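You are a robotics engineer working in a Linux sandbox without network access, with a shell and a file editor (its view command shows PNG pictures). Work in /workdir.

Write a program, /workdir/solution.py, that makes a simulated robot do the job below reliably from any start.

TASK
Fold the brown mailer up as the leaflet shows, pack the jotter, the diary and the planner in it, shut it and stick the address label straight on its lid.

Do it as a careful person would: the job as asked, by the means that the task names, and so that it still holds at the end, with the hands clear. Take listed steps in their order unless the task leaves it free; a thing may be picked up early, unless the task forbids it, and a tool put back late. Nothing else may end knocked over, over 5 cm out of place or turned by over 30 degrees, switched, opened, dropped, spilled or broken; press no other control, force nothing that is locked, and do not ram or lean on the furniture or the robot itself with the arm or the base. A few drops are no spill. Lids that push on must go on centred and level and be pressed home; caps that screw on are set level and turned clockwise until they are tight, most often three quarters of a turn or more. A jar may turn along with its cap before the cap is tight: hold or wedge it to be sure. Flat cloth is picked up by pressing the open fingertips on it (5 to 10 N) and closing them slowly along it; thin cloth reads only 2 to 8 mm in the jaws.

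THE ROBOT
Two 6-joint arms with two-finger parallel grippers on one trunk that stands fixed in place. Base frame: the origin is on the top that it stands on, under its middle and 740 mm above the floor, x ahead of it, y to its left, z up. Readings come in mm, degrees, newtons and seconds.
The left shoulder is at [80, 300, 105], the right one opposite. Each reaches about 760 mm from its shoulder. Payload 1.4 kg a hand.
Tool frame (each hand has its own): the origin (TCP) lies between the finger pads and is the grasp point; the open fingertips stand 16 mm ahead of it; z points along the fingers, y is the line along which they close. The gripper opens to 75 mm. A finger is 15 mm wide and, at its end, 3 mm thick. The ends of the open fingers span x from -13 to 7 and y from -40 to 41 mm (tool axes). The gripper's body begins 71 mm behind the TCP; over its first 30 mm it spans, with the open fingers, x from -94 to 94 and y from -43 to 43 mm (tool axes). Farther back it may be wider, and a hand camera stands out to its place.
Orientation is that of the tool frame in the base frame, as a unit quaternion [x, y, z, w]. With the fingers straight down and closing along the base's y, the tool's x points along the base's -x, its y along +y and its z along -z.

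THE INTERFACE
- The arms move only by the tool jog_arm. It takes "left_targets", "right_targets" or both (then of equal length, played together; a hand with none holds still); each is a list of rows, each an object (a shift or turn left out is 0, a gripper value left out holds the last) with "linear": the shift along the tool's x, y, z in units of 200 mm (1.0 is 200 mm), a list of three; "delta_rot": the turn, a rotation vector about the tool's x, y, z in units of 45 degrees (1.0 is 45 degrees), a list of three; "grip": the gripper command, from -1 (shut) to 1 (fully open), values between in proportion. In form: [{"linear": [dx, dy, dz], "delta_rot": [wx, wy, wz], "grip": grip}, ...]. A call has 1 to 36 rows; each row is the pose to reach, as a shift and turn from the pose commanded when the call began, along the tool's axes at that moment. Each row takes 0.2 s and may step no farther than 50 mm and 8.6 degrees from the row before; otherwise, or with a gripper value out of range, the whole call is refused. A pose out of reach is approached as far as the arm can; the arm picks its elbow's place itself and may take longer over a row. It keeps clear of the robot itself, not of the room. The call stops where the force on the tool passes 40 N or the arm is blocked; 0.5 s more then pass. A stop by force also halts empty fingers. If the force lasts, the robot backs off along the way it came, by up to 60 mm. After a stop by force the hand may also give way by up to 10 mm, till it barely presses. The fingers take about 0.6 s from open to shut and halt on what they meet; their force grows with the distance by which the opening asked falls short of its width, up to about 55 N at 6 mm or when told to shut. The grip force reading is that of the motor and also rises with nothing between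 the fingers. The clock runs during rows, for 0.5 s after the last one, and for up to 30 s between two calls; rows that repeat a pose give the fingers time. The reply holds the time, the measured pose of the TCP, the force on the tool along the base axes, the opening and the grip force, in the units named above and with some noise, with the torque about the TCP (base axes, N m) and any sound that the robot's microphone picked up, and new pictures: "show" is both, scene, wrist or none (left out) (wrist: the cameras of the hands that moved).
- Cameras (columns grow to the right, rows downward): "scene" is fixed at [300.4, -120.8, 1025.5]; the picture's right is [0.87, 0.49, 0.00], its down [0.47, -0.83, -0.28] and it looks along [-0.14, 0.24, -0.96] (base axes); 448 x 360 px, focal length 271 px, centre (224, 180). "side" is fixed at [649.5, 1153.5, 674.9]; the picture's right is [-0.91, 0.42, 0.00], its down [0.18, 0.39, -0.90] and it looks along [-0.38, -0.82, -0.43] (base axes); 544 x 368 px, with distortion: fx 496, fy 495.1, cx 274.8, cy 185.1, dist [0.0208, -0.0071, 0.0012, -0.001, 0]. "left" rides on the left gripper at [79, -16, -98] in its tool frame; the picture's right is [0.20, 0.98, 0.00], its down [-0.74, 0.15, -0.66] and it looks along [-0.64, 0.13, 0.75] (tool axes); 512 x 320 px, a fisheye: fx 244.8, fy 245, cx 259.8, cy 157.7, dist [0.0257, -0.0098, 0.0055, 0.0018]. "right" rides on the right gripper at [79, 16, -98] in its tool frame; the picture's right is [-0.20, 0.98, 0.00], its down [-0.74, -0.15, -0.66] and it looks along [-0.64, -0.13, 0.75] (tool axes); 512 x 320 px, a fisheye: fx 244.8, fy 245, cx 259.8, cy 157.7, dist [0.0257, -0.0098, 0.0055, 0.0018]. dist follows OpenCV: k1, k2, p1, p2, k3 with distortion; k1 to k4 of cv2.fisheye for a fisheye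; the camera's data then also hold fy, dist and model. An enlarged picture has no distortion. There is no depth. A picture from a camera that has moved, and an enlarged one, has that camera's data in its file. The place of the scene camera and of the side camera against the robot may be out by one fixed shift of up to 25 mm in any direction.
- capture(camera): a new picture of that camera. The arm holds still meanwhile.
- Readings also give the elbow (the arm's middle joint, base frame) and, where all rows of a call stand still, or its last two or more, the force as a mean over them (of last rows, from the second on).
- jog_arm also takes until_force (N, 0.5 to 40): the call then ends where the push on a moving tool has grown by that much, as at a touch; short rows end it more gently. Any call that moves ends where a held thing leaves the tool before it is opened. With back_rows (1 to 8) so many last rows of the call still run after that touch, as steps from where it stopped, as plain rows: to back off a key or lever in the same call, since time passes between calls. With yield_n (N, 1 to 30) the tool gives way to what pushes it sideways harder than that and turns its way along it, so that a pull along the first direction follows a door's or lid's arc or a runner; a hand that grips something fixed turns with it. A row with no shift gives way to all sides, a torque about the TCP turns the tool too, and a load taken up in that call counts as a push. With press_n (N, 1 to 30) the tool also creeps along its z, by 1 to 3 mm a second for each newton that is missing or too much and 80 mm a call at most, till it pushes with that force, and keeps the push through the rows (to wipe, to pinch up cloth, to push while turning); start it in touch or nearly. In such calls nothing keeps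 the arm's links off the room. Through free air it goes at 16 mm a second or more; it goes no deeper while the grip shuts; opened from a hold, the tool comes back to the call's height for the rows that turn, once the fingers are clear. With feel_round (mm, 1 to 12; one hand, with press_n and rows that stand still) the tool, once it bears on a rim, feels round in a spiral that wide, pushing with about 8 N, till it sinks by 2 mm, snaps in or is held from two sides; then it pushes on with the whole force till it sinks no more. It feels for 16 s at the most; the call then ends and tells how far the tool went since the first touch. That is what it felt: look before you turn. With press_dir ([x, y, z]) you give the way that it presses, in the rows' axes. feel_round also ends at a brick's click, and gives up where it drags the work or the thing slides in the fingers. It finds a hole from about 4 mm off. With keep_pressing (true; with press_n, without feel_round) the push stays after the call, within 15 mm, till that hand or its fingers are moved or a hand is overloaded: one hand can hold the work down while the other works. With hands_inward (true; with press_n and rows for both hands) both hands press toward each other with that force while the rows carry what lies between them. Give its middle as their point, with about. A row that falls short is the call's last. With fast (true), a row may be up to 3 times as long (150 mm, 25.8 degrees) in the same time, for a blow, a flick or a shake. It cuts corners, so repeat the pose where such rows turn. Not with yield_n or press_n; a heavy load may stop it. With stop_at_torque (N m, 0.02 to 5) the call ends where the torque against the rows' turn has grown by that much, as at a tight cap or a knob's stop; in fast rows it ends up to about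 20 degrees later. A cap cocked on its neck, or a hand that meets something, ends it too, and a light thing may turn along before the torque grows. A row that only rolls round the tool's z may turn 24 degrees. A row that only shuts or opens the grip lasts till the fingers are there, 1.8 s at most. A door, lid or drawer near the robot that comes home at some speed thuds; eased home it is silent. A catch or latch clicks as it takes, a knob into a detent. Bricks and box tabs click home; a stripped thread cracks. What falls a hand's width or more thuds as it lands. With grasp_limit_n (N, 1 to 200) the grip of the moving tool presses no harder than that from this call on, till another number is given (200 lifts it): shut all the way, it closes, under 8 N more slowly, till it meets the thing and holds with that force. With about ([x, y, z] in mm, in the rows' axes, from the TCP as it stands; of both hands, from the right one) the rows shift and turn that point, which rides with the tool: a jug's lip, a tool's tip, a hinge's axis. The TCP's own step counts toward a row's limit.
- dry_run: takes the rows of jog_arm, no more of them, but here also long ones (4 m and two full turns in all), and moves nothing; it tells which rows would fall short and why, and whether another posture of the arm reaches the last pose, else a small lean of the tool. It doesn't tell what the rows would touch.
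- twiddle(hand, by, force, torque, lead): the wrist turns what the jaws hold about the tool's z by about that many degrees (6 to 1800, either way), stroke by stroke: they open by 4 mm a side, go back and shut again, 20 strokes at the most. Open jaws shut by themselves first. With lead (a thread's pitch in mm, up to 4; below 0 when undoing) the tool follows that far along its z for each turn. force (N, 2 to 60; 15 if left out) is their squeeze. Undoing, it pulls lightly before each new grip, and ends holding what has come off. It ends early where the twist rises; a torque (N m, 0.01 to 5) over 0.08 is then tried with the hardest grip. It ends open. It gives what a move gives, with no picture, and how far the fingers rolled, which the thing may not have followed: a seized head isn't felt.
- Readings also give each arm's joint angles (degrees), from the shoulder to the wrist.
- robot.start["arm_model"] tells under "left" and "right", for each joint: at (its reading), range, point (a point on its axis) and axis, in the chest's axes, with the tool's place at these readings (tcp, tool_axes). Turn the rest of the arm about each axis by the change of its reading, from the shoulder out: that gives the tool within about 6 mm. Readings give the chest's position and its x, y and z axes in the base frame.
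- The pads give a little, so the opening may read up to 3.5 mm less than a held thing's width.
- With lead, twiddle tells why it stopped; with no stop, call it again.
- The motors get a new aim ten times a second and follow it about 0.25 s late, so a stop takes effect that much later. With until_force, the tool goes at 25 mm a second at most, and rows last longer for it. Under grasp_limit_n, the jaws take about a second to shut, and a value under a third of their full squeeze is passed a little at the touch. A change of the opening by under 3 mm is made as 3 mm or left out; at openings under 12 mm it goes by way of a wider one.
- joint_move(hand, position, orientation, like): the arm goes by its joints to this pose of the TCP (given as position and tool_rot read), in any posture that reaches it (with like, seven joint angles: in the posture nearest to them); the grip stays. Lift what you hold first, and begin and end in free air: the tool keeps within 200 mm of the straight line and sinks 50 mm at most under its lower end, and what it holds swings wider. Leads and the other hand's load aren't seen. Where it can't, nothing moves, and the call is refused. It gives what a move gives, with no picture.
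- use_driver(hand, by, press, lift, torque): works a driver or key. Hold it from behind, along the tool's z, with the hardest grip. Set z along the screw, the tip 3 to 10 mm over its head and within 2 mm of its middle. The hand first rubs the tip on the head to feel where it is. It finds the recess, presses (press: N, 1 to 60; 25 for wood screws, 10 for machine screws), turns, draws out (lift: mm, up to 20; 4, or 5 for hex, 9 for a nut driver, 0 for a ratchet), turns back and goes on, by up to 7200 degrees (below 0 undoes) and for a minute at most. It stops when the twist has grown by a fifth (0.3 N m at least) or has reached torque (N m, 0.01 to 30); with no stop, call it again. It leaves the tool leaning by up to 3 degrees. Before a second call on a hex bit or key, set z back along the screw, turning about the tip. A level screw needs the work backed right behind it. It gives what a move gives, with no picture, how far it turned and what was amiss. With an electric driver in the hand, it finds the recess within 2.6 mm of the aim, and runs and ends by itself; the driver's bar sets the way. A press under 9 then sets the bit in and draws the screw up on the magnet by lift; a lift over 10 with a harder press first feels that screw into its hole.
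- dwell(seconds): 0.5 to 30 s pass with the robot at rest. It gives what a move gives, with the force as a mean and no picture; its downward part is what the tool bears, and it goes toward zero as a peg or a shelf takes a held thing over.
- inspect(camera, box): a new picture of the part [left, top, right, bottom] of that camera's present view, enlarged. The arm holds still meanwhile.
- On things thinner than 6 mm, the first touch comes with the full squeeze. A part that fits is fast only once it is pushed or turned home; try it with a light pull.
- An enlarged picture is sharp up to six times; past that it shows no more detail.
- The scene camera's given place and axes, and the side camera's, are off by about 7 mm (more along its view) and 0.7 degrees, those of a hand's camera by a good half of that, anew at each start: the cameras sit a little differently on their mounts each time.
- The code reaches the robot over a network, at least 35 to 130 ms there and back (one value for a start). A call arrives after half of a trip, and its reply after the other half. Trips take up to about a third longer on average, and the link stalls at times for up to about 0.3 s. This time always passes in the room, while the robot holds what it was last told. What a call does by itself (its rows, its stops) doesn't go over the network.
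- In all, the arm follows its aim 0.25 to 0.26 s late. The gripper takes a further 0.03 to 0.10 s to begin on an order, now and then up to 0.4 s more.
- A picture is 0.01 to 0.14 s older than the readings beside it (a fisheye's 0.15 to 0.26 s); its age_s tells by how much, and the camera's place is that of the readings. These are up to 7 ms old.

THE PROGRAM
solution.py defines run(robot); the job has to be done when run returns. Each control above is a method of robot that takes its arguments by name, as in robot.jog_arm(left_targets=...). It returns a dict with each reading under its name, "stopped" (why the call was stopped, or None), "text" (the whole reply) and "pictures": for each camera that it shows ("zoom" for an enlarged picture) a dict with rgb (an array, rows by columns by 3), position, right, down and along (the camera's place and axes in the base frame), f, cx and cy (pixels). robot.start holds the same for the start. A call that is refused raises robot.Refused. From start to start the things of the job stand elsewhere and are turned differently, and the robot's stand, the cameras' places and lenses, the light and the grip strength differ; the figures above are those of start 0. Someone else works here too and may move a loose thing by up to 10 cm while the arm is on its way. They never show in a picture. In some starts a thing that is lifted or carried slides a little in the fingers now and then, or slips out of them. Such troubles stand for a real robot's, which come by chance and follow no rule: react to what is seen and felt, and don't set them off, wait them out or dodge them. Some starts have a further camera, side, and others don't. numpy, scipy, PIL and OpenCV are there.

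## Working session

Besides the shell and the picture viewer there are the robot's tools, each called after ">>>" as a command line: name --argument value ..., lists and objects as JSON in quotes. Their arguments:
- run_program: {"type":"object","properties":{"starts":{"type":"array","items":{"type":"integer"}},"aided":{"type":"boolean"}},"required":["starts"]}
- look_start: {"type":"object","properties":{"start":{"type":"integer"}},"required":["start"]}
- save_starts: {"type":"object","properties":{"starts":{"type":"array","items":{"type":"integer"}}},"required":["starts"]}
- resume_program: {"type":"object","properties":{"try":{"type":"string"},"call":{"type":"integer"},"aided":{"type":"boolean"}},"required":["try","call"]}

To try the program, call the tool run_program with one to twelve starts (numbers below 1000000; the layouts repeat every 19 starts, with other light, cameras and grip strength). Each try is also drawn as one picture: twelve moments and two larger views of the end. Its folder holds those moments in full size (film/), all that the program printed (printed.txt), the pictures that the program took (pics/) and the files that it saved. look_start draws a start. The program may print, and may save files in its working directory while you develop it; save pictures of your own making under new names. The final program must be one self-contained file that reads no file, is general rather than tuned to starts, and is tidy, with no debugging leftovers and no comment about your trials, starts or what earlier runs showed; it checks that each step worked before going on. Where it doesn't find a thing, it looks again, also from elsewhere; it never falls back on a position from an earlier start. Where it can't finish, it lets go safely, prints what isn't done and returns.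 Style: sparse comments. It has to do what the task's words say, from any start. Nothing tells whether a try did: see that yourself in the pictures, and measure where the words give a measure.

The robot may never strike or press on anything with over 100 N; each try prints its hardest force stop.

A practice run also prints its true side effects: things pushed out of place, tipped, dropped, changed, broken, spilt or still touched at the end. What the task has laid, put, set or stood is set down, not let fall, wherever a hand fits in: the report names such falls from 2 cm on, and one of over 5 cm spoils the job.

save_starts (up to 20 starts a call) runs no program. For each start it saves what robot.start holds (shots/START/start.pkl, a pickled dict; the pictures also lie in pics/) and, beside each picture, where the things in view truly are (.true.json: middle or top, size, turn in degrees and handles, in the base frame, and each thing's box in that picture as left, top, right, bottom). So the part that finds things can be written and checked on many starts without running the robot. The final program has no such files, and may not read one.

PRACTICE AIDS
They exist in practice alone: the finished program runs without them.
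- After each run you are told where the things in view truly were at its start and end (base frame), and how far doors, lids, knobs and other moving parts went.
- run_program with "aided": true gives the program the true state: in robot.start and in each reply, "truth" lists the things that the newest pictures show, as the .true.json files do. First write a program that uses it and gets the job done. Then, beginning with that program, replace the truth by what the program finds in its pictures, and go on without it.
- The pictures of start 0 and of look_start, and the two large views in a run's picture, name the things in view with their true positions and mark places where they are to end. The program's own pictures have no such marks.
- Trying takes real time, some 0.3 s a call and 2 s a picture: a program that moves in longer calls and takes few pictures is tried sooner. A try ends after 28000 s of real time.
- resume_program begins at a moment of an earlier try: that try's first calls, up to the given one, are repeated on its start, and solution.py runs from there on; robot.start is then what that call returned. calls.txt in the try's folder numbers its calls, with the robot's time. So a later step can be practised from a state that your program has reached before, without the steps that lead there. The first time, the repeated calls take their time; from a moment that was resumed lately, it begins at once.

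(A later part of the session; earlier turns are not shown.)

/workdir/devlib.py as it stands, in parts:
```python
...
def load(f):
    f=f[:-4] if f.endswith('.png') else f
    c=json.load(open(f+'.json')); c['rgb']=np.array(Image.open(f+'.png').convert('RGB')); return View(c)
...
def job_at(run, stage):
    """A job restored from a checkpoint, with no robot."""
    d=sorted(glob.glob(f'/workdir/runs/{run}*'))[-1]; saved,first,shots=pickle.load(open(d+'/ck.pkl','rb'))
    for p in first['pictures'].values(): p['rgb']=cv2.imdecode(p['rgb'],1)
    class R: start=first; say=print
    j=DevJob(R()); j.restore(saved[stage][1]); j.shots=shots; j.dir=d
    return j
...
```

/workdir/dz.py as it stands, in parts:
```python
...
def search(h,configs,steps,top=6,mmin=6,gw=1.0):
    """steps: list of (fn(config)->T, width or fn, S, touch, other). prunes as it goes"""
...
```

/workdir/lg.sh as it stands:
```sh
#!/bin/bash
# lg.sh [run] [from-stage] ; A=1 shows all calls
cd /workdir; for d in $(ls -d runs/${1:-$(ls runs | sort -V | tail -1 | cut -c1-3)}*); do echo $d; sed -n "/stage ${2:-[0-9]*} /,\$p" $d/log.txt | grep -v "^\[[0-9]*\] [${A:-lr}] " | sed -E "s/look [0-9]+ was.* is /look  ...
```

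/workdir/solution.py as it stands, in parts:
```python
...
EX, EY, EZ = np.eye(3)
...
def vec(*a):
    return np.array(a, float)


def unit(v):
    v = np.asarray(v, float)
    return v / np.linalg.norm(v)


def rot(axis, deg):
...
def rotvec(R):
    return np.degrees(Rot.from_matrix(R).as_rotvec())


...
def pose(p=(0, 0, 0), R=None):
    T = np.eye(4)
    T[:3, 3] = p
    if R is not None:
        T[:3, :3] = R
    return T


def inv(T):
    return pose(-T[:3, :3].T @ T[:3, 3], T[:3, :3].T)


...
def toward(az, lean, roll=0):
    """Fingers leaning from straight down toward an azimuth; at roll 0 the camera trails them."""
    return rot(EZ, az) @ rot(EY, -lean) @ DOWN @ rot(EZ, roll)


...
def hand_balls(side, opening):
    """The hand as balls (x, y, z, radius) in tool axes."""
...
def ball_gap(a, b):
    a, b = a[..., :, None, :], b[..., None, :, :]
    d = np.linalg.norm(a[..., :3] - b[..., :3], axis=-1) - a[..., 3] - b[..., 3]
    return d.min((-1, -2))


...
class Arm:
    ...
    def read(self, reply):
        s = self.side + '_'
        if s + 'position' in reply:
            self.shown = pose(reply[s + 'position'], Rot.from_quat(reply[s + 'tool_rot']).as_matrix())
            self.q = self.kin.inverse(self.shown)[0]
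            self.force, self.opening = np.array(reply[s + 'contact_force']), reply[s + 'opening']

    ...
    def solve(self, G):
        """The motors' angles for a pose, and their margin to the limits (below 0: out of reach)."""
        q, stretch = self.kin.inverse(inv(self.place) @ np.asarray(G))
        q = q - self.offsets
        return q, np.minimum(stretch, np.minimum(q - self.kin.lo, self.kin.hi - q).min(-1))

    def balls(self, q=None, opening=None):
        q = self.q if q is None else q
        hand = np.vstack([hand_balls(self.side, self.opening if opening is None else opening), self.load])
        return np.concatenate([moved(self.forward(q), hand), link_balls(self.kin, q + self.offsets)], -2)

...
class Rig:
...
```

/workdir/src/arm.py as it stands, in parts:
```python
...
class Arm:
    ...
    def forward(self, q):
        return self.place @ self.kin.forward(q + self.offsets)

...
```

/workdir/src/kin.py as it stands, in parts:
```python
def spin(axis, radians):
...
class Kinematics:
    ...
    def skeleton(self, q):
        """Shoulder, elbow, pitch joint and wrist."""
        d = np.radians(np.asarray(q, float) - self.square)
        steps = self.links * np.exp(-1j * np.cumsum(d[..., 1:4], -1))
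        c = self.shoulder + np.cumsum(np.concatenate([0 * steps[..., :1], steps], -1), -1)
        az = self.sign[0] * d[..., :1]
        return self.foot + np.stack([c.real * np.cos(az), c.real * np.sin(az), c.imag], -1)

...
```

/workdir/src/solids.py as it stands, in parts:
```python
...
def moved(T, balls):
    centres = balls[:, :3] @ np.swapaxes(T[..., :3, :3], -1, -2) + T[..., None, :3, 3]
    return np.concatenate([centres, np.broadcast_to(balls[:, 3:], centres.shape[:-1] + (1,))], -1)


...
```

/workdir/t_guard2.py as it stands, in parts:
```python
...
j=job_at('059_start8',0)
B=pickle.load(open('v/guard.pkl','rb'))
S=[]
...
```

>>> run_program --starts '[15,13,8]' --aided true

```text
start 15: the program ran to its end; ended at 206 s after 86 calls; force stops 0; side effects: order planner is still touched; picture: runs/062_start15/film.png
truly, at the start (base frame, mm): brown mailer middle [234.0, 311.0, 2.0], turned 71.0 degrees; jotter middle [272.0, -33.0, 8.0], turned 70.0 degrees; brown mailer inside top [230.0, 312.0, 3.0], turned 71.0 degrees; diary middle [130.0, -33.0, 8.0], turned 72.0 degrees; planner middle [22.0, 116.0, 8.0], turned 82.0 degrees; address label middle [121.0, 635.0, 75.0], turned 101.0 degrees; brown mailer front wall middle [320.0, 282.0, 2.0], turned to 0.0 degrees (shut 90.0, open 0.0); brown mailer right front ear middle [358.0, 397.0, 2.0], turned to -0.0 degrees (shut 90.0, open 0.0); brown mailer left front ear middle [280.0, 167.0, 2.0], turned to -0.0 degrees (shut 90.0, open 0.0); brown mailer right outer wall middle [276.0, 435.0, 2.0], turned to -0.0 degrees (shut 90.0, open 0.0); brown mailer right wall top middle [287.0, 469.0, 2.0], turned to 0.0 degrees (shut 90.0, open 0.0); spare roller middle [208.0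, -200.0, 17.0], turned 90.0 degrees; rubber roller middle [148.0, -350.0, 145.0], turned 90.0 degrees; worn roller middle [148.0, -350.0, 99.0], turned 90.0 degrees; brown mailer right inner wall middle [299.0, 502.0, 2.0], turned to 0.0 degrees (shut 90.0, open 0.0); brown mailer left outer wall middle [192.0, 187.0, 2.0], turned to -0.0 degrees (shut 90.0, open 0.0)
truly, at the end (base frame, mm): brown mailer middle [234.0, 311.0, 2.0], turned 71.0 degrees; jotter middle [300.0, -248.0, 8.0], turned 0.0 degrees; brown mailer inside top [230.0, 312.0, 3.0], turned 71.0 degrees; diary middle [300.0, -345.0, 8.0], turned 0.0 degrees; planner middle [-54.0, 158.0, 9.0], turned 83.0 degrees; address label middle [121.0, 635.0, 75.0], turned 101.0 degrees; brown mailer left lid wing middle [26.0, 264.0, 2.0], turned to 0.0 degrees (shut 90.0, open 0.0); brown mailer left back ear middle [110.0, 225.0, 2.0], turned to 0.0 degrees (shut 90.0, open 0.0); brown mailer left inner wall middle [169.0, 120.0, 2.0], turned to 0.0 degrees (shut 90.0, open 0.0); brown mailer left wall top middle [180.0, 153.0, 2.0], turned to 0.0 degrees (shut 90.0, open 0.0); brown mailer left outer wall middle [192.0, 187.0, 2.0], turned to -0.0 degrees (shut 90.0, open 0.0); brown mailer lid middle [62.0, 369.0, 2.0], turned to -0.0 degrees (shut 90.0, open 0.0); leaflet middle [-236.0, 295.0, 133.0], turned 90.0 degrees; brown mailer tuck flap middle [-20.0, 397.0, 2.0], turned to -0.0 degrees (shut 90.0, open 0.0); brown mailer back wall middle [147.0, 341.0, 2.0], turned to -0.0 degrees (shut 90.0, open 0.0); brown mailer left front ear middle [280.0, 167.0, 2.0], turned to -0.0 degrees (shut 90.0, open 0.0)
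truly, parts that move: brown mailer front wall turns from 90 (shut) to 0 (open) degrees: 0 at the start, 0 to 0 on the way, 0 at the end; brown mailer right front ear turns from 90 (shut) to 0 (open) degrees: -0 at the start, -0 to -0 on the way, -0 at the end; brown mailer left front ear turns from 90 (shut) to 0 (open) degrees: -0 at the start, -0 to -0 on the way, -0 at the end; brown mailer right outer wall turns from 90 (shut) to 0 (open) degrees: -0 at the start, -0 to -0 on the way, -0 at the end; brown mailer right wall top turns from 90 (shut) to 0 (open) degrees: 0 at the start, 0 to 0 on the way, 0 at the end; brown mailer right inner wall turns from 90 (shut) to 0 (open) degrees: 0 at the start, 0 to 0 on the way, 0 at the end; brown mailer left outer wall turns from 90 (shut) to 0 (open) degrees: -0 at the start, -0 to -0 on the way, -0 at the end; brown mailer right back ear turns from 90 (shut) to 0 (open) degrees: 0 at the start, 0 to 0 on the way, 0 at the end
EXC

start 13: the program ran to its end; ended at 586 s after 216 calls; force stops 1, the hardest at 40 N; side effects: order left inner is still touched; picture: runs/062_start13/film.png
truly, at the start (base frame, mm): brown mailer middle [225.0, 146.0, 2.0], turned 63.0 degrees; jotter middle [309.0, -163.0, 8.0], turned 114.0 degrees; brown mailer inside top [222.0, 148.0, 3.0], turned 63.0 degrees; diary middle [193.0, -162.0, 8.0], turned 112.0 degrees; planner middle [48.0, -132.0, 8.0], turned 107.0 degrees; address label middle [215.0, 479.0, 75.0], turned 105.0 degrees; brown mailer right inner wall middle [316.0, 327.0, 2.0], turned to 0.0 degrees (shut 90.0, open 0.0); brown mailer right front ear middle [360.0, 214.0, 2.0], turned to -0.0 degrees (shut 90.0, open 0.0); brown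 mailer right wall top middle [300.0, 295.0, 2.0], turned to 0.0 degrees (shut 90.0, open 0.0); brown mailer right outer wall middle [284.0, 263.0, 2.0], turned to -0.0 degrees (shut 90.0, open 0.0); spare roller middle [258.0, -350.0, 17.0], turned 90.0 degrees; brown mailer right back ear middle [199.0, 295.0, 2.0], turned to 0.0 degrees (shut 90.0, open 0.0); brown mailer front wall middle [307.0, 105.0, 2.0], turned to 0.0 degrees (shut 90.0, open 0.0); worn roller middle [198.0, -500.0, 99.0], turned 90.0 degrees; nylon spacer middle [198.0, -500.0, 76.0], turned 90.0 degrees; rubber roller middle [198.0, -500.0, 53.0], turned 90.0 degrees
truly, at the end (base frame, mm): brown mailer middle [264.0, 150.0, 2.0], turned 62.0 degrees; jotter middle [348.0, -250.0, 8.0], turned 180.0 degrees; brown mailer inside top [260.0, 152.0, 3.0], turned 62.0 degrees; diary middle [346.0, -348.0, 8.0], turned -1.0 degrees; planner middle [347.0, -443.0, 8.0], turned -1.0 degrees; address label middle [215.0, 479.0, 75.0], turned 105.0 degrees; brown mailer left front ear middle [248.0, 51.0, 33.0], turned to 89.5 degrees (shut 90.0, open 0.0); brown mailer left inner wall middle [223.0, 75.0, 65.0], turned to 79.5 degrees (shut 90.0, open 0.0); brown mailer front wall middle [316.0, 122.0, 34.0], turned to 89.4 degrees (shut 90.0, open 0.0); brown mailer left wall top middle [208.0, 46.0, 66.0], turned to 37.4 degrees (shut 90.0, open 0.0); brown mailer left outer wall middle [212.0, 54.0, 32.0], turned to 71.2 degrees (shut 90.0, open 0.0); brown mailer left back ear middle [193.0, 103.0, 32.0], turned to 137.1 degrees (shut 90.0, open 0.0); brown mailer back wall middle [213.0, 178.0, 34.0], turned to 92.1 degrees (shut 90.0, open 0.0); brown mailer left lid wing middle [156.0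, 82.0, 124.0], turned to 1.3 degrees (shut 90.0, open 0.0); brown mailer lid middle [208.0, 180.0, 124.0], turned to -8.9 degrees (shut 90.0, open 0.0); brown mailer right front ear middle [378.0, 226.0, 33.0], turned to -12.0 degrees (shut 90.0, open 0.0)
truly, parts that move: brown mailer right inner wall turns from 90 (shut) to 0 (open) degrees: 0 at the start, 0 to 1.8 on the way, 1.1 at the end; brown mailer right front ear turns from 90 (shut) to 0 (open) degrees: -0 at the start, -31.7 to -0 on the way, -12 at the end; brown mailer right wall top turns from 90 (shut) to 0 (open) degrees: 0 at the start, 0 to 2.1 on the way, 1 at the end; brown mailer right outer wall turns from 90 (shut) to 0 (open) degrees: -0 at the start, -0 to 4.7 on the way, 0.1 at the end; brown mailer right back ear turns from 90 (shut) to 0 (open) degrees: 0 at the start, -10.6 to 0.8 on the way, -8.4 at the end; brown mailer front wall turns from 90 (shut) to 0 (open) degrees: 0 at the start, 0 to 149.2 on the way, 89.4 at the end; brown mailer left front ear turns from 90 (shut) to 0 (open) degrees: -0 at the start, -31.7 to 163.4 on the way, 89.5 at the end; brown mailer back wall turns from 90 (shut) to 0 (open) degrees: -0 at the start, -1 to 146 on the way, 92.1 at the end
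EXC

start 8: the program ran to its end; ended at 181 s after 84 calls; force stops 1, the hardest at 43 N; side effects: none; picture: runs/062_start8/film.png
truly, at the start (base frame, mm): brown mailer middle [193.0, 184.0, 2.0], turned 98.0 degrees; jotter middle [260.0, -97.0, 8.0], turned 101.0 degrees; brown mailer inside top [189.0, 184.0, 3.0], turned 98.0 degrees; diary middle [144.0, -147.0, 8.0], turned 116.0 degrees; planner middle [15.0, -160.0, 8.0], turned 57.0 degrees; address label middle [156.0, 511.0, 75.0], turned 91.0 degrees; brown mailer right front ear middle [265.0, 317.0, 2.0], turned to -0.0 degrees (shut 90.0, open 0.0); brown mailer front wall middle [283.0, 197.0, 2.0], turned to 0.0 degrees (shut 90.0, open 0.0); spare roller middle [208.0, -300.0, 17.0], turned 90.0 degrees; brown mailer right outer wall middle [175.0, 314.0, 2.0], turned to -0.0 degrees (shut 90.0, open 0.0); brown mailer right wall top middle [170.0, 350.0, 2.0], turned to 0.0 degrees (shut 90.0, open 0.0); brown mailer left front ear middle [299.0, 77.0, 2.0], turned to -0.0 degrees (shut 90.0, open 0.0); brown mailer right inner wall middle [165.0, 385.0, 2.0], turned to 0.0 degrees (shut 90.0, open 0.0); nylon spacer middle [148.0, -450.0, 122.0], turned 90.0 degrees; worn roller middle [148.0, -450.0, 99.0], turned 90.0 degrees; nylon spacer middle [148.0, -450.0, 76.0], turned 90.0 degrees
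truly, at the end (base frame, mm): brown mailer middle [193.0, 184.0, 2.0], turned 98.0 degrees; jotter middle [296.0, -251.0, 8.0], turned -1.0 degrees; brown mailer inside top [189.0, 184.0, 3.0], turned 98.0 degrees; diary middle [297.0, -351.0, 8.0], turned 179.0 degrees; planner middle [74.0, -130.0, 8.0], turned 57.0 degrees; address label middle [156.0, 511.0, 75.0], turned 91.0 degrees; brown mailer left inner wall middle [221.0, -16.0, 2.0], turned to 0.0 degrees (shut 90.0, open 0.0); spare roller middle [208.0, -300.0, 17.0], turned 90.0 degrees; brown mailer left back ear middle [120.0, 52.0, 2.0], turned to 0.0 degrees (shut 90.0, open 0.0); brown mailer left wall top middle [216.0, 19.0, 2.0], turned to 0.0 degrees (shut 90.0, open 0.0); brown mailer left lid wing middle [28.0, 49.0, 2.0], turned to 0.0 degrees (shut 90.0, open 0.0); brown mailer left outer wall middle [211.0, 55.0, 2.0], turned to -0.0 degrees (shut 90.0, open 0.0); brown mailer left front ear middle [299.0, 77.0, 2.0], turned to -0.0 degrees (shut 90.0, open 0.0); rubber roller middle [148.0, -450.0, 53.0], turned 90.0 degrees; leaflet middle [-191.0, -280.0, 133.0], turned 90.0 degrees; nylon spacer middle [148.0, -450.0, 76.0], turned 90.0 degrees
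truly, parts that move: brown mailer right front ear turns from 90 (shut) to 0 (open) degrees: -0 at the start, -0 to -0 on the way, -0 at the end; brown mailer front wall turns from 90 (shut) to 0 (open) degrees: 0 at the start, 0 to 0 on the way, 0 at the end; brown mailer right outer wall turns from 90 (shut) to 0 (open) degrees: -0 at the start, -0 to -0 on the way, -0 at the end; brown mailer right wall top turns from 90 (shut) to 0 (open) degrees: 0 at the start, 0 to 0 on the way, 0 at the end; brown mailer left front ear turns from 90 (shut) to 0 (open) degrees: -0 at the start, -0 to -0 on the way, -0 at the end; brown mailer right inner wall turns from 90 (shut) to 0 (open) degrees: 0 at the start, 0 to 0 on the way, 0 at the end; brown mailer left inner wall turns from 90 (shut) to 0 (open) degrees: 0 at the start, 0 to 0 on the way, 0 at the end; brown mailer left wall top turns from 90 (shut) to 0 (open) degrees: 0 at the start, 0 to 0 on the way, 0 at the end
EXC
```

```bash
cd /workdir && A=x ./lg.sh 062_start15 1 | tail -24;  A=x N=999 ./lg.sh 062_start8 1 | tail -18; N=999 ./lg.sh 062_start13 3
```

```text
[73] l 180.9 [48, 103, 131] e [82, -39, 67] 72 F [2, -2, 1] o 14.1 
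[74] ! 186.7 [-39, 178, 80] e [-5, 37, 16] 22 F [0, 0, -1] o 14.1 {'left a': "row 26 (row 26: MEET the robot's body; short by 7.0 mm and 4.0 degrees)"}
[75] ! 187.6 [-39, 178, 80] e [-5, 37, 16] 22 F [1, 1, 0] o 14.1 {'left a': "row 1 (row 1: MEET the robot's body; short by 8.0 mm and 4.0 degrees)"}
[76] ! 188.4 [-39, 178, 80] e [-5, 37, 16] 22 F [1, 1, -1] o 14.1 {'left a': "row 1 (row 1: MEET the robot's body; short by 8.0 mm and 4.0 degrees)"}
[77] ! 189.2 [-39, 178, 80] e [-5, 37, 16] 22 F [1, 1, 1] o 14.1 {'left a': "row 1 (row 1: MEET the robot's body; short by 8.0 mm and 4.0 degrees)"}
[78] ! 190.0 [-39, 178, 80] e [-5, 37, 16] 22 F [1, 0, 0] o 14.1 {'left a': "row 1 (row 1: MEET the robot's body; short by 8.0 mm and 4.0 degrees)"}
[79] ! 190.9 [-39, 178, 80] e [-5, 37, 16] 22 F [0, 0, -1] o 14.1 {'left a': "row 1 (row 1: MEET the robot's body; short by 8.0 mm and 4.0 degrees)"}
[80] ! 191.7 [-39, 178, 80] e [-14, 20, -43] 42 F [1, 0, 0] o 14.1 {'left a': "row 1 (row 1: MEET the robot's body; short by 8.0 mm and 4.0 degrees)"}
[81] l 195.2 [-25, 160, 123] e [-1, 1, 0] 0 F [1, 0, -1] o 14.1 
[82] l 200.4 [-33, 141, 64] e [1, -1, 0] 0 F [1, 2, -1] o 14.1 
[83] l 201.7 [-33, 140, 34] e [1, -1, 0] 0 F [-2, -1, 1] o 14.1 
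[84] ! 204.1 [-36, 124, 31] e [16, 61, -3] 2 F [1, 2, 4] o 14.1 {'left a': "row 9 (row 9: MEET the robot's body; short by 7.0 mm and 0.0 degrees)"}
[85] ! 204.9 [-36, 124, 31] e [0, 0, -35] 0 F [1, 2, 3] o 14.1 {'left a': "row 1 (row 1: MEET the robot's body; short by 12.0 mm and 0.0 degrees)"}
[86] ! 205.8 [-36, 124, 31] e [0, 0, -35] 0 F [1, 4, 4] o 14.1 {'left a': "row 1 (row 1: MEET the robot's body; short by 24.0 mm and 0.0 degrees)"}
[86] # e "solution.py", line 1119, in stroke
    arm.line(arm.eased(shift(arm.T, (0, 0, 35))))
    ~~~~~~~~^^^^^^^^^^^^^^^^^^^^^^^^^^^^^^^^^^^^^
  File "solution.py", line 668, in line
    self.follow(path, [width] * len(path), hold, **how)
    ~~~~~~~~~~~^^^^^^^^^^^^^^^^^^^^^^^^^^^^^^^^^^^^^^^^
  File "solution.py", line 664, in follow
    raise Trouble(f'the {self.side} arm: {why}')
<run_path>.Trouble: the left arm: row 1 (row 1: MEET the robot's body; short by 24.0 mm and 0.0 degrees)

[76] r 166.7 [91, -115, 61] e [9, 5, -4] 4 F [2, 1, 0] o 13.6 
[77] r 167.9 [91, -114, 61] e [10, 5, -4] 4 F [0, -1, 0] o 75.0 
[78] r 174.9 [98, -132, 78] e [1, 1, -1] 0 F [0, 2, 1] o 75.0 
[79] # sight planner 0.80 [-4.0, -2.5] (-1,-4,0) 1 t0,0
[80] r 176.1 [97, -137, 64] e [0, 0, 0] 0 F [1, 2, 1] o 75.0 
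[81] ! 177.4 [97, -137, 34] e [0, 0, 15] 0 F [0, -1, 1] o 75.0 {'right ': "row 4 (row 4: MEET the robot's body; short by 4.0 mm and 0.0 degrees)"}
[82] ! 178.2 [97, -137, 32] e [-1, 0, 13] 0 F [0, 0, 1] o 75.0 {'right ': "row 1 (row 1: MEET the robot's body; short by 13.0 mm and 0.0 degrees)"}
[83] ! 179.4 [97, -137, 32] e [0, 0, 13] 0 F [1, 1, -1] o 0.0 {'right ': "row 1 (row 1: MEET the robot's body; short by 14.0 mm and 0.0 degrees)"}
[84] ! 180.8 [97, -139, 30] e [0, -2, 11] 1 F [1, 0, 4] o 15.0 {'stopped': 'stopped in row 1 (right hand): the force on the tool passed its limit at 43 N (the reading'}
[84] # ening + 15))
    ~~~~~~~~^^^^^^^^^^^^^^^^^^^^^^^^^^^^^^^^^^^^^^^^^^^^^^^^^^^^^^^^^
  File "solution.py", line 675, in grip
    self.follow([self.goal], [width], **how)
    ~~~~~~~~~~~^^^^^^^^^^^^^^^^^^^^^^^^^^^^^
  File "solution.py", line 664, in follow
    raise Trouble(f'the {self.side} arm: {why}')
<run_path>.Trouble: the right arm: stopped in row 1 (right hand): the force on the tool passed its limit at 43 N (the readings are from after the stop); the commanded pose is now the measured one

runs/062_start13
[99] #### stage 3 raise_front
[109] #### stage 4 set_front
[110] # look (346,164,1) -22 t-0,-0 f=65
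[118] #### stage 5 raise_back
[120] # look (354,147,71) 1 t-19,-7 o+=4 f=83 fe-=-16
[134] # look (287,128,34) -8 t0,34 f=86 b=145 o-=5 fe-=-6 be-=-19 l=-10
[140] #### stage 6 hold_for[-1]
[141] # look (282,121,0) -10 t-0,0 f=87 fe-=-11
[149] #### stage 7 fold_ear[-1, 'back']
[150] # look (275,144,0) 5 t-0,0 f=86 b=82 fe-=-11 l=-10
[155] # look (279,146,0) 5 t0,-0 f=87 b=64 be-=158 l=-10
[159] # look (278,146,0) 5 t0,0 f=87 b=64 fe-=-11 be-=95 l=-10
[159] #### stage 8 fold_ear[-1, 'front']
[160] # look (278,146,0) 5 t0,0 f=87 b=64 fe-=-11 be-=95 l=-10
[165] # look (278,146,0) 5 t0,0 f=87 b=64 fe-=163 be-=95
[169] # look (278,146,0) 5 t0,0 f=87 b=64 fe-=98 be-=95
[169] #### stage 9 raise_flap[-1]
[171] # look (277,143,37) 8 t-11,-9 t+=2 o+=5 f=77 b=74 fe-=98 be-=95
[178] # look (276,145,2) 4 t-1,0 f=77 b=65 o-=48 fe-=98 be+=-8
[178] #### stage 10 right_back[-1]
[180] # look (276,146,0) 4 t-0,0 f=78 b=65 o-=48 fe-=98 be+=-8
[183] # look (275,150,5) 2 t0,5 f=83 b=92 o-=48 be-=94 l=-2 w-=13
[185] # look (274,151,0) 2 t0,-0 f=78 b=85 o-=47 l=-8
[190] # look (263,152,0) -28 t-0,-0 f=77 b=84 fe-=98 l=-8
[193] #### stage 11 roll_side[-1]
[194] # look (262,152,0) -28 t-0,0 f=90 b=81 fe-=98 l=-9
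[198] # look (262,153,0) -28 t-0,-0 f=90 b=81 o-=91 fe-=98 be-=94 t-=12 l=-9 i-=10
[200] ! 555.5 [233, 68, 45] e [1, 7, 7] 1 F [-3, -3, 3] o 18.6 {'right ': 'row 30 (row 30: MEET the other arm; short by 4.0 mm and 3.0 degrees)'}
[201] ! 556.9 [232, 67, 45] e [0, 6, 7] 1 F [1, 0, 5] o 15.4 {'right ': 'row 1 (row 1: MEET the other arm; short by 7.0 mm and 3.0 degrees)'}
[202] ! 557.7 [232, 67, 45] e [0, 6, 7] 1 F [-2, 0, 3] o 14.4 {'right ': 'row 1 (row 1: MEET the other arm; short by 8.0 mm and 3.0 degrees)'}
[203] ! 559.6 [232, 63, 37] e [-1, 2, 0] 1 F [-2, -2, 0] o 9.0 {'stopped': 'stopped in row 3 (right hand): the held thing left the tool; the commanded pose is now the'}
[204] # look (264,155,0) -28 t0,-0 f=90 b=83 t-=68 i-=107
[210] # look (264,154,0) -27 t-0,-0 f=89 b=82 o-=57 be-=88 t-=42 l=-9 i-=64
[210] #### stage 12 hold_for[1]
[211] # look (264,154,0) -27 t-0,-0 f=89 b=82 o-=57 be-=88 t-=42 l=-9 i-=64
[216] ! 586.2 [290, 74, 75] e [5, 9, 28] 4 F [0, 2, 5] o 60.2 {'stopped': 'stopped in row 6 (left hand): the force on the tool passed its limit at 40 N (the readings'}
[216] # n take_front
    arm.line(G, step=10)
    ~~~~~~~~^^^^^^^^^^^^
  File "solution.py", line 668, in line
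    self.follow(path, [width] * len(path), hold, **how)
    ~~~~~~~~~~~^^^^^^^^^^^^^^^^^^^^^^^^^^^^^^^^^^^^^^^^
  File "solution.py", line 664, in follow
    raise Trouble(f'the {self.side} arm: {why}')
<run_path>.Trouble: the left arm: stopped in row 6 (left hand): the force on the tool passed its limit at 40 N (the readings are from after the stop); the commanded pose is now the measured one
```

```bash
cd /workdir && cat > exp/g2.py <<'EOF'
def run(robot):
    rig = Rig(robot)
    rng = np.random.default_rng(2)
    out = []
    arm = rig.right
    back = inv(arm.shown)
    L = rig.left.balls()
    k = 0
    while k < 900:
        target = L[rng.integers(32) if rng.random() < 0.8 else rng.integers(38, 47), :3]
        d = unit(rng.normal(size=3) * (1, 1, 0.5) + (0, 1.0, 0))
        R = toward(rng.uniform(0, 180), rng.uniform(0, 85), rng.uniform(-180, 180))
        own = hand_balls('right', arm.opening)[rng.integers(32), :3]
        path = [pose(target - R @ own - d * r, R) for r in np.linspace(220, 10, 36)]
        q, m = arm.solve(path)
        if m[:26].min() < 3 or ball_gap(arm.balls(q[0]), L) < 60 or min(P[2, 3] for P in path) < 0:
            continue
        k += 1
        path = [P for P, ok in zip(path, np.cumprod(m > 3)) if ok]
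        rows = [{'linear': ((back @ P)[:3, 3] / 200).tolist(), 'delta_rot': (rotvec((back @ P)[:3, :3]) / 45).tolist()} for P in path]
        try:
            r = robot.dry_run(right_targets=rows)
            out.append((np.array(path), r['text']))
        except robot.Refused as e:
            pass
    import pickle
    pickle.dump((out, rig.left.q, rig.left.opening, arm.opening), open('guard.pkl', 'wb'))
EOF
grep -n "stage 11\|stage 10\|stage 7" runs/062_start13/log.txt
python3 - <<'EOF'
import pickle
L=pickle.load(open('/workdir/runs/062_start13/log.pkl','rb'))
print(L[193][0], L[193][2].keys())
EOF
cat > mkx.sh <<'EOF'
#!/bin/bash
# mkx.sh run exp.py : an experiment with its own run(), with the first start's arm model
cd /workdir; python3 - "$@" <<'PY'
import sys,pickle,glob
d=sorted(glob.glob(f'runs/{sys.argv[1]}*'))[-1]; _,first,_=pickle.load(open(d+'/ck.pkl','rb'))
s='\n'.join(open(f'src/{f}.py').read() for f in 'base kin solids mailer camera fit match arm'.split())+open(sys.argv[2]).read()
s+=f"\nMODEL={first['arm_model']!r}\n_run=run\ndef run(robot):\n    robot.start['arm_model']=MODEL\n    _run(robot)\n"
open('solution.py','w').write(s)
PY
EOF
chmod +x mkx.sh; ./mkx.sh 062_start13 exp/g2.py
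```

```text
138:[149] #### stage 7 fold_ear[-1, 'back']
168:[178] #### stage 10 right_back[-1]
184:[193] #### stage 11 roll_side[-1]
jog_arm dict_keys(['stopped', 'text', 'clock', 'left_position', 'left_tool_rot', 'left_contact_force', 'left_torque', 'left_opening', 'left_grip_force', 'left_joint angles', 'left_elbow', 'right_position', 'right_tool_rot', 'right_contact_force', 'right_torque', 'right_opening', 'right_grip_force', 'right_joint angles', 'right_elbow', "left joints allow a turn about the tool's z of", 'chest position', 'chest axes', 'truth', 'pictures'])
```

>>> resume_program --try "062_start13" --call 193 --aided true

```text
start 13: the program ran to its end; ended at 643 s after 900 calls; force stops 0; side effects: order front is still touched; picture: runs/063_start13/film.png
truly, at the start (base frame, mm): brown mailer middle [225.0, 146.0, 2.0], turned 63.0 degrees; jotter middle [309.0, -163.0, 8.0], turned 114.0 degrees; brown mailer inside top [222.0, 148.0, 3.0], turned 63.0 degrees; diary middle [193.0, -162.0, 8.0], turned 112.0 degrees; planner middle [48.0, -132.0, 8.0], turned 107.0 degrees; address label middle [215.0, 479.0, 75.0], turned 105.0 degrees; brown mailer right inner wall middle [316.0, 327.0, 2.0], turned to 0.0 degrees (shut 90.0, open 0.0); brown mailer right front ear middle [360.0, 214.0, 2.0], turned to -0.0 degrees (shut 90.0, open 0.0); brown mailer right wall top middle [300.0, 295.0, 2.0], turned to 0.0 degrees (shut 90.0, open 0.0); brown mailer right outer wall middle [284.0, 263.0, 2.0], turned to -0.0 degrees (shut 90.0, open 0.0); spare roller middle [258.0, -350.0, 17.0], turned 90.0 degrees; brown mailer right back ear middle [199.0, 295.0, 2.0], turned to 0.0 degrees (shut 90.0, open 0.0); brown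 mailer front wall middle [307.0, 105.0, 2.0], turned to 0.0 degrees (shut 90.0, open 0.0); worn roller middle [198.0, -500.0, 99.0], turned 90.0 degrees; nylon spacer middle [198.0, -500.0, 76.0], turned 90.0 degrees; rubber roller middle [198.0, -500.0, 53.0], turned 90.0 degrees
truly, at the end (base frame, mm): brown mailer middle [262.0, 149.0, 2.0], turned 61.0 degrees; jotter middle [348.0, -250.0, 8.0], turned 180.0 degrees; brown mailer inside top [259.0, 151.0, 3.0], turned 61.0 degrees; diary middle [346.0, -348.0, 8.0], turned -1.0 degrees; planner middle [347.0, -443.0, 8.0], turned -1.0 degrees; address label middle [215.0, 479.0, 75.0], turned 105.0 degrees; brown mailer right front ear middle [377.0, 224.0, 33.0], turned to -12.1 degrees (shut 90.0, open 0.0); brown mailer front wall middle [314.0, 121.0, 34.0], turned to 89.9 degrees (shut 90.0, open 0.0); brown mailer right outer wall middle [325.0, 264.0, 2.0], turned to 0.1 degrees (shut 90.0, open 0.0); brown mailer right wall top middle [343.0, 296.0, 2.0], turned to 0.9 degrees (shut 90.0, open 0.0); brown mailer right back ear middle [261.0, 288.0, 32.0], turned to -8.5 degrees (shut 90.0, open 0.0); brown mailer back wall middle [206.0, 180.0, 34.0], turned to 80.9 degrees (shut 90.0, open 0.0); brown mailer right inner wall middle [360.0, 326.0, 3.0], turned to 1.0 degrees (shut 90.0, open 0.0); brown mailer left front ear middle [248.0, 53.0, 33.0], turned to 97.8 degrees (shut 90.0, open 0.0); brown mailer right lid wing middle [239.0, 289.0, 121.0], turned to -1.0 degrees (shut 90.0, open 0.0); brown mailer lid middle [186.0, 191.0, 120.0], turned to -9.3 degrees (shut 90.0, open 0.0)
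truly, parts that move: brown mailer right inner wall turns from 90 (shut) to 0 (open) degrees: 0 at the start, 0 to 1.8 on the way, 1 at the end; brown mailer right front ear turns from 90 (shut) to 0 (open) degrees: -0 at the start, -31.7 to -0 on the way, -12.1 at the end; brown mailer right wall top turns from 90 (shut) to 0 (open) degrees: 0 at the start, 0 to 2.1 on the way, 0.9 at the end; brown mailer right outer wall turns from 90 (shut) to 0 (open) degrees: -0 at the start, -0 to 4.7 on the way, 0.1 at the end; brown mailer right back ear turns from 90 (shut) to 0 (open) degrees: 0 at the start, -10.6 to 0.8 on the way, -8.5 at the end; brown mailer front wall turns from 90 (shut) to 0 (open) degrees: 0 at the start, 0 to 149.2 on the way, 89.9 at the end; brown mailer left front ear turns from 90 (shut) to 0 (open) degrees: -0 at the start, -31.7 to 163.4 on the way, 97.8 at the end; brown mailer back wall turns from 90 (shut) to 0 (open) degrees: -0 at the start, -1 to 146 on the way, 80.9 at the end
```

```bash
cd /workdir && cat > exp/g3.py <<'EOF'
def run(robot):
    rig = Rig(robot)
    rng = np.random.default_rng(3)
    out = []
    while len(out) < 1400:
        arm = rig.arms[rng.integers(2)]
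        s = 1 if arm.side == 'right' else -1
        mode = rng.random()
        R = toward(rng.uniform(-180, 180), abs(rng.normal()) * 12 if mode < 0.8 else rng.uniform(50, 80), rng.uniform(-180, 180))
        if mode < 0.35:
            end = vec(rng.uniform(-40, 40), rng.uniform(-60, 20) * s, rng.uniform(17, 100))
            d = rot(EZ, rng.uniform(-100, 10) * s) @ EX
        else:
            end = arm.kin.foot + vec(rng.uniform(-30, 30), rng.uniform(-30, 100) * s, rng.uniform(17, 60) if mode < 0.8 else rng.uniform(60, 150))
            d = rot(EZ, rng.uniform(-30, 120) * s) @ EX
        path = [pose(end + d * r, R) for r in np.linspace(190, 20, 35)]
        q, m = arm.solve(path)
        if m[:20].min() < 3:
            continue
        path = [P for P, ok in zip(path, np.cumprod(m > 3)) if ok]
        back = inv(arm.shown)
        rows = [{'linear': ((back @ P)[:3, 3] / 200).tolist(), 'delta_rot': (rotvec((back @ P)[:3, :3]) / 45).tolist()} for P in path]
        try:
            r = robot.dry_run(**{arm.side + '_targets': rows})
            out.append((arm.side, np.array(path), r['text']))
        except robot.Refused as e:
            pass
    import pickle
    pickle.dump(out, open('guard.pkl', 'wb'))
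EOF
cat src/{base,kin,solids,mailer,camera,fit,match,arm}.py exp/g3.py > solution.py
```

```text
(no output)
```

>>> run_program --starts '[8]' --aided true

```text
start 8: the program ran to its end; ended at 82 s after 1400 calls; force stops 0; side effects: none; picture: runs/064_start8/film.png
truly, at the start (base frame, mm): brown mailer middle [193.0, 184.0, 2.0], turned 98.0 degrees; jotter middle [260.0, -97.0, 8.0], turned 101.0 degrees; brown mailer inside top [189.0, 184.0, 3.0], turned 98.0 degrees; diary middle [144.0, -147.0, 8.0], turned 116.0 degrees; planner middle [15.0, -160.0, 8.0], turned 57.0 degrees; address label middle [156.0, 511.0, 75.0], turned 91.0 degrees; brown mailer right front ear middle [265.0, 317.0, 2.0], turned to -0.0 degrees (shut 90.0, open 0.0); brown mailer front wall middle [283.0, 197.0, 2.0], turned to 0.0 degrees (shut 90.0, open 0.0); spare roller middle [208.0, -300.0, 17.0], turned 90.0 degrees; brown mailer right outer wall middle [175.0, 314.0, 2.0], turned to -0.0 degrees (shut 90.0, open 0.0); brown mailer right wall top middle [170.0, 350.0, 2.0], turned to 0.0 degrees (shut 90.0, open 0.0); brown mailer left front ear middle [299.0, 77.0, 2.0], turned to -0.0 degrees (shut 90.0, open 0.0); brown mailer right inner wall middle [165.0, 385.0, 2.0], turned to 0.0 degrees (shut 90.0, open 0.0); nylon spacer middle [148.0, -450.0, 122.0], turned 90.0 degrees; worn roller middle [148.0, -450.0, 99.0], turned 90.0 degrees; nylon spacer middle [148.0, -450.0, 76.0], turned 90.0 degrees
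truly, at the end (base frame, mm): brown mailer middle [193.0, 184.0, 2.0], turned 98.0 degrees; jotter middle [260.0, -97.0, 8.0], turned 101.0 degrees; brown mailer inside top [189.0, 184.0, 3.0], turned 98.0 degrees; diary middle [144.0, -147.0, 8.0], turned 116.0 degrees; planner middle [15.0, -160.0, 8.0], turned 57.0 degrees; address label middle [156.0, 511.0, 75.0], turned 91.0 degrees; brown mailer right front ear middle [265.0, 317.0, 2.0], turned to -0.0 degrees (shut 90.0, open 0.0); brown mailer front wall middle [283.0, 197.0, 2.0], turned to 0.0 degrees (shut 90.0, open 0.0); spare roller middle [208.0, -300.0, 17.0], turned 90.0 degrees; brown mailer right outer wall middle [175.0, 314.0, 2.0], turned to -0.0 degrees (shut 90.0, open 0.0); brown mailer right wall top middle [170.0, 350.0, 2.0], turned to 0.0 degrees (shut 90.0, open 0.0); brown mailer left front ear middle [299.0, 77.0, 2.0], turned to -0.0 degrees (shut 90.0, open 0.0); brown mailer right inner wall middle [165.0, 385.0, 2.0], turned to 0.0 degrees (shut 90.0, open 0.0); nylon spacer middle [148.0, -450.0, 122.0], turned 90.0 degrees; worn roller middle [148.0, -450.0, 99.0], turned 90.0 degrees; nylon spacer middle [148.0, -450.0, 76.0], turned 90.0 degrees
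truly, parts that move: brown mailer right front ear turns from 90 (shut) to 0 (open) degrees: -0 at the start, -0 to -0 on the way, -0 at the end; brown mailer front wall turns from 90 (shut) to 0 (open) degrees: 0 at the start, 0 to 0 on the way, 0 at the end; brown mailer right outer wall turns from 90 (shut) to 0 (open) degrees: -0 at the start, -0 to -0 on the way, -0 at the end; brown mailer right wall top turns from 90 (shut) to 0 (open) degrees: 0 at the start, 0 to 0 on the way, 0 at the end; brown mailer left front ear turns from 90 (shut) to 0 (open) degrees: -0 at the start, -0 to -0 on the way, -0 at the end; brown mailer right inner wall turns from 90 (shut) to 0 (open) degrees: 0 at the start, 0 to 0 on the way, 0 at the end
```

```bash
cd /workdir && cat > t_guard3.py <<'EOF'
from devlib import *
import re, collections
j=job_at('059_start8',0); j13=job_at('062_start13',0)
def parse(path,t):
    m=re.search(r"\(row (\d+): ([^;]*);",t)
    return (len(path)+1,'free') if not m else (int(m[1]),m[2])
def frames(arm,q):
    """tool, wrist link, forearm, upper arm frames"""
    sk=arm.kin.skeleton(q); d=np.radians(q-arm.kin.square); Rz=spin(2,arm.kin.sign[0]*d[0])
    return np.array([arm.kin.forward(q),pose(sk[3],Rz@spin(1,d[1:4].sum())),pose(sk[1],Rz@spin(1,d[1:3].sum())),pose(sk[0],Rz@spin(1,d[1])),pose(sk[0],Rz)])
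S=[];C=collections.Counter()
for side,path,t in pickle.load(open('runs/060_start8/guard.pkl','rb'))+pickle.load(open('runs/064_start8/guard.pkl','rb')):
    k,w=parse(path,t); C[w[:28],k==1]+=1
    if k==1 or not ('body' in w or w=='free'): continue
    arm=getattr(j,side)
    for i,lab in ((k-2,1),(k-1,-1)):
        if 0<=i<len(path): S.append((lab,side,frames(arm,arm.solve(path[i])[0]),arm.kin.foot,75))
print(C); C.clear()
out,ql,ol,orr=pickle.load(open('runs/063_start13/guard.pkl','rb')); A=[]
for path,t in out:
    k,w=parse(path,t); C[w[:28],k==1]+=1
    if k==1 or not ('other' in w or w=='free'): continue
    for i,lab in ((k-2,1),(k-1,-1)):
        if 0<=i<len(path): A.append((lab,frames(j13.right,j13.right.solve(path[i])[0])))
print(C,ol,orr, j.left.kin.links)
pickle.dump((S,A,frames(j13.left,ql),ol,orr),open('v/guard.pkl','wb'))
EOF
python3 - < t_guard3.py
cat > t_guard4.py <<'EOF'
from devlib import *
S,A,FL,ol,orr=pickle.load(open('v/guard.pkl','rb'))
lab=np.array([s[0] for s in S]); F=np.array([s[2] for s in S]); foot=np.array([s[3] for s in S]); sd=np.array([-1 if s[1]=='left' else 1 for s in S])
labA=np.array([a[0] for a in A]); FA=np.array([a[1] for a in A])
def model(p):
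    """balls by frame; finger ones carry 'open' factor"""
    fin=p[:28].reshape(7,4); body=p[28:34]; rest=p[34:58].reshape(6,4); wr=p[58:70].reshape(3,4)
    return fin,body,rest,wr
def balls(p,F,sd,w):
    fin,body,rest,wr=model(p)
    f=fin+(0,w/2,0,0); half=max(body[3],w/2+body[4])
    b=np.array([(x,y,body[2],body[5]) for x in np.linspace(body[0],body[1],3) for y in np.linspace(-half,half,4)])
    H=np.vstack([f,f*(1,-1,1,1),b,rest]); H=np.broadcast_to(H,(len(F),)+H.shape).copy(); H[:,-6:,1]*=sd[:,None]
    P=np.einsum('nij,nkj->nki',F[:,0,:3,:3],H[...,:3])+F[:,0,None,:3,3]
    W=moved(F[:,1],wr)
    t=np.linspace(0,1,9)[:,None]; e=F[:,2,None,:3,3]; j5=(F[:,1]@pose((-40,0,74)))[:,None,:3,3]
    fore=e+t*(j5-e)
    return np.concatenate([np.concatenate([P,H[...,3:]],-1),W,np.concatenate([fore,p[70]+0*fore[...,:1]],-1)],1)
def seg(P,a,b):
    d=b-a; t=np.clip(((P-a)*d).sum(-1)/(d*d).sum(-1),0,1); return np.linalg.norm(P-a-t[...,None]*d,axis=-1)
def own(p):
    B=balls(p,F,sd,75); P,r=B[...,:3],B[...,3]; g=p[71:]
    d=np.abs(P-foot[:,None])-g[:3]; plate=np.linalg.norm(np.maximum(d,0),axis=-1)+np.minimum(d.max(-1),0)
    sh=np.linalg.norm(P-F[:,3,None,:3,3],axis=-1)-g[3]
    up=seg(P,F[:,3,None,:3,3],F[:,2,None,:3,3])-g[4]
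    pole=np.linalg.norm(P[...,:2]-g[6:8],axis=-1)-g[5]
    pf=np.linalg.norm(np.maximum(np.stack([np.linalg.norm(P[...,:2],axis=-1)-g[8],P[...,2]-g[9]],-1),0),axis=-1)
    c=np.stack([plate,sh,up,pole,pf],-1)-r[...,None]; c[:,32:,1:3]=99
    return c
def other(p):
    a=balls(p,FA,np.ones(len(FA)),orr)[:,:,None]; b=balls(p,FL[None],-np.ones(1),ol)[:,None]
    return np.linalg.norm(a[...,:3]-b[...,:3],axis=-1)-a[...,3]-b[...,3]-p[81]
hb=hand_balls('right',0)
p0=np.r_[hb[:7].ravel(),-78,-10,-72,31,17,18,hb[-6:].ravel(),0,0,0,36,50,0,0,35,-20,0,37,35,38,34,101,61,47,37,45,0,0,55,30,10]
def err(p):
    return np.r_[np.maximum(0,2-lab*own(p).min((1,2))),np.maximum(0,2-labA*other(p).min((1,2))),0.4*(p-p0)]
def rep(p):
    for c,l in ((own(p),lab),(other(p),labA)):
        m=c.min((1,2)); print('blocked',np.percentile(m[l<0],[50,90,95,99,100]),'free',np.percentile(m[l>0],[0,5,10,50]))
rep(p0)
f=least_squares(err,p0,loss='soft_l1',f_scale=3,max_nfev=14,diff_step=None); p=f.x; rep(p)
for a in model(p): print(a)
print(p[70:]); pickle.dump(p,open('v/gp.pkl','wb'))
c=own(p); m=c.min((1,2))
for i in np.argsort(-m*(lab<0))[:8]:
    b,k=np.unravel_index(c[i].argmin(),c[i].shape); print(round(m[i]),'ball',b,'part',k,'tcp',F[i,0,:3,3],'z',F[i,0,:3,2],'x',F[i,0,:3,0], c[i].min(0))
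EOF
time python3 - < t_guard4.py
```

```text
Counter({('the arm would meet the robot', False): 1090, ('the arm would meet the robot', True): 437, ('free', False): 66, ('joint 6 at its end (1 is at ', True): 55, ('joint 4 at its end (1 is at ', True): 10, ("the arm can't take that pose", True): 1, ('joint 4, 6 at its end (1 is ', True): 1})
Counter({('the arm would meet the other', False): 644, ('free', False): 240, ('the arm would meet the robot', True): 12, ('joint 4 at its end (1 is at ', True): 3, ('the arm would meet the other', True): 1}) 2.2 0.0 [  0. +264.j  245.  +59.9j  -0.1 -74.j ]
blocked [-6.9  1.3  4.2  8.4 11.8] free [-72.3 -44.5 -35.3  -2.6]
blocked [-25.2   2.5   8.7  20.   49.9] free [-58.1 -43.7 -39.5 -29. ]
blocked [-1.   2.7  5.4 10.1 27.2] free [-45.4  -5.8  -3.    1. ]
blocked [-1.8 15.3 24.3 37.4 47.7] free [-28.4 -10.3  -6.8   4.1]
[[   7.2    4.    28.4  -15.2]
 [ -11.4   -1.4   -3.2   -0.1]
 [   4.8    4.7  -13.4   -7.1]
 [ -44.2    4.9  -13.9   -7.1]
 [  -6.2   15.   -63.     1.3]
 [ -65.2   50.7  -39.3  -29.4]
 [-120.7   32.7  -11.9  -30.8]]
[-226.9   67.4  -72.6  142.1   76.1  -74.3]
[[  -9.8   23.6 -179.6 -178.6]
 [ -40.4   -0.9 -136.9   21.1]
 [ -48.     6.1 -164.2   35.8]
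 [ -34.6  -22.   -84.4   19.7]
 [  52.8    5.3 -120.3  -15.1]
 [  84.    19.6 -109.1    2.7]]
[[ 1.7 -0.4  2.3 52.8]
 [20.4  4.1  0.6 59.3]
 [-8.8 -7.1 56.4 58.9]]
[ 49.6  50.8 116.2  66.7  59.9  56.2   4.2 -13.3   6.3 118.9  90.2  -1.3]
27 ball 13 part 0 tcp [225.8 360.4  50.6] z [ 0.1  0.3 -1. ] x [0.5 0.8 0.3] [ 27.2  29.   32.8 247.6 141.8]
22 ball 12 part 1 tcp [ 206.6 -216.6   40.1] z [ 0.   0.1 -1. ] x [0.2 1.  0.1] [ 28.5  22.1  25.9 233.9 119.5]
20 ball 3 part 4 tcp [ -24.4 -158.    94.4] z [-0.  -0.1 -1. ] x [-0.2 -1.   0.1] [20.5 63.2 67.  21.5 19.8]
18 ball 5 part 1 tcp [212.6 236.6  38.5] z [ 0. -0. -1.] x [ 0.3 -0.9  0. ] [ 27.7  17.6  21.4 237.2 124.8]
16 ball 13 part 0 tcp [ 184.5 -449.    96. ] z [ 0.8  0.  -0.6] x [0.6 0.2 0.8] [ 15.9  43.8  47.5 244.8 272.9]
15 ball 4 part 0 tcp [  40.2 -468.8   45.1] z [ 0.4 -0.5 -0.8] x [-0.8  0.2 -0.5] [ 15.3  20.1  23.9 162.2 174.3]
14 ball 29 part 1 tcp [160.9 168.4  39.8] z [ 0.1 -0.2 -1. ] x [-0.2 -1.   0.2] [ 17.4  14.4  18.2 184.8  94.8]
13 ball 4 part 4 tcp [128.7 -17.3  37.4] z [ 0.2  0.  -1. ] x [-1.   0.  -0.2] [108.3  99.   99.   30.5  13.5]
real	2m42.933s
user	2m22.947s
sys	0m19.299s
```

```bash
cd /workdir && sed -i '/^f=least_squares/,$d' t_guard4.py && cat > t_guard5.py <<'EOF'
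import collections
def table(c,l,name):
    m=c.min((1,2)); key=[np.unravel_index(x.argmin(),x.shape) for x in c]
    G=collections.defaultdict(list)
    for k,mm,ll in zip(key,m,l):
        if ll<0: G[name(*k)].append(mm)
    for k,v in sorted(G.items(),key=lambda t:-len(t[1]))[:22]: print(k,len(v),np.percentile(v,[10,50,90,100]).round())
def part(b): return ['tip','fin','fin','wedge','fin2','wedge','wedge'][b%7] if b<14 else 'body%d'%((b-14)//4) if b<26 else ['m1','m2','m3','stalk','stalk','cam','wrist','swing','link3'][b-26] if b<35 else 'fore'
table(own(p0),lab,lambda b,k:(part(b),['plate','sh','up','pole','pf'][k]))
print()
table(other(p0)+10,labA,lambda a,b:tuple(sorted((part(a),part(b)))))
EOF
cat t_guard4.py t_guard5.py | python3 -
```

```text
blocked [-6.9  1.3  4.2  8.4 11.8] free [-72.3 -44.5 -35.3  -2.6]
blocked [-25.2   2.5   8.7  20.   49.9] free [-58.1 -43.7 -39.5 -29. ]
('body2', 'sh') 202 [-12.  -5.   0.   8.]
('cam', 'sh') 143 [-9. -5.  2. 12.]
('fin', 'plate') 87 [-10.  -2.   5.   9.]
('body0', 'pole') 82 [-50. -38. -20.  -1.]
('cam', 'up') 80 [-10.  -2.   4.   8.]
('body2', 'pole') 58 [-41. -29.  -8.  -1.]
('cam', 'pole') 56 [-58. -43. -21. -10.]
('body1', 'sh') 52 [-13. -11.  -7.   1.]
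('tip', 'plate') 46 [-4.  1.  7. 11.]
('wedge', 'plate') 42 [-10.  -4.   2.   6.]
('swing', 'pole') 42 [-63. -41. -20.   4.]
('fin2', 'sh') 32 [-11.  -4.  -1.   0.]
('fin2', 'plate') 31 [-8. -4.  5.  9.]
('body0', 'sh') 30 [-14. -10.  -5.   6.]
('body1', 'pole') 26 [-54. -31. -19. -14.]
('wedge', 'sh') 17 [-11.  -8.  -6.  -2.]
('fin', 'sh') 15 [-8. -3.  0.  1.]
('stalk', 'pole') 13 [-29. -22. -15. -12.]
('body2', 'plate') 5 [-4. -1.  1.  2.]
('stalk', 'sh') 5 [-6.  0.  7.  8.]
('cam', 'plate') 5 [-12.  -6.  -5.  -4.]
('body0', 'plate') 5 [-8. -4. -3. -2.]

('body0', 'wedge') 104 [-26. -18.  10.  24.]
('body0', 'body0') 65 [-25. -14.   6.  31.]
('body0', 'm1') 53 [-38. -31. -22.  -5.]
('body0', 'body2') 51 [-27. -21.   2.  26.]
('body0', 'swing') 41 [-11.   9.  17.  23.]
('body0', 'body1') 38 [-29. -23.   3.  10.]
('fore', 'tip') 23 [-17.   6.  24.  33.]
('m1', 'wedge') 17 [-38. -32. -26. -20.]
('body1', 'wedge') 16 [-25. -21.  -6.   5.]
('body0', 'fin') 16 [-23. -11.  -1.  -0.]
('body2', 'wedge') 14 [-22. -15. -10.  -4.]
('body0', 'fin2') 13 [-26. -22. -20. -18.]
('fore', 'wedge') 12 [ 1.  7. 20. 26.]
('swing', 'swing') 11 [ 4. 11. 17. 17.]
('body0', 'fore') 10 [-15.   7.  35.  60.]
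('body1', 'm1') 9 [-41. -38. -25. -22.]
('body0', 'm2') 9 [-14.  -3.   9.  18.]
('fin', 'm1') 8 [-34. -27. -23. -20.]
('fore', 'swing') 8 [ 0. 14. 24. 24.]
('body0', 'link3') 8 [ 3. 13. 25. 29.]
('swing', 'wedge') 7 [-3. 10. 11. 11.]
('body0', 'tip') 7 [-17. -14.   5.  13.]
```

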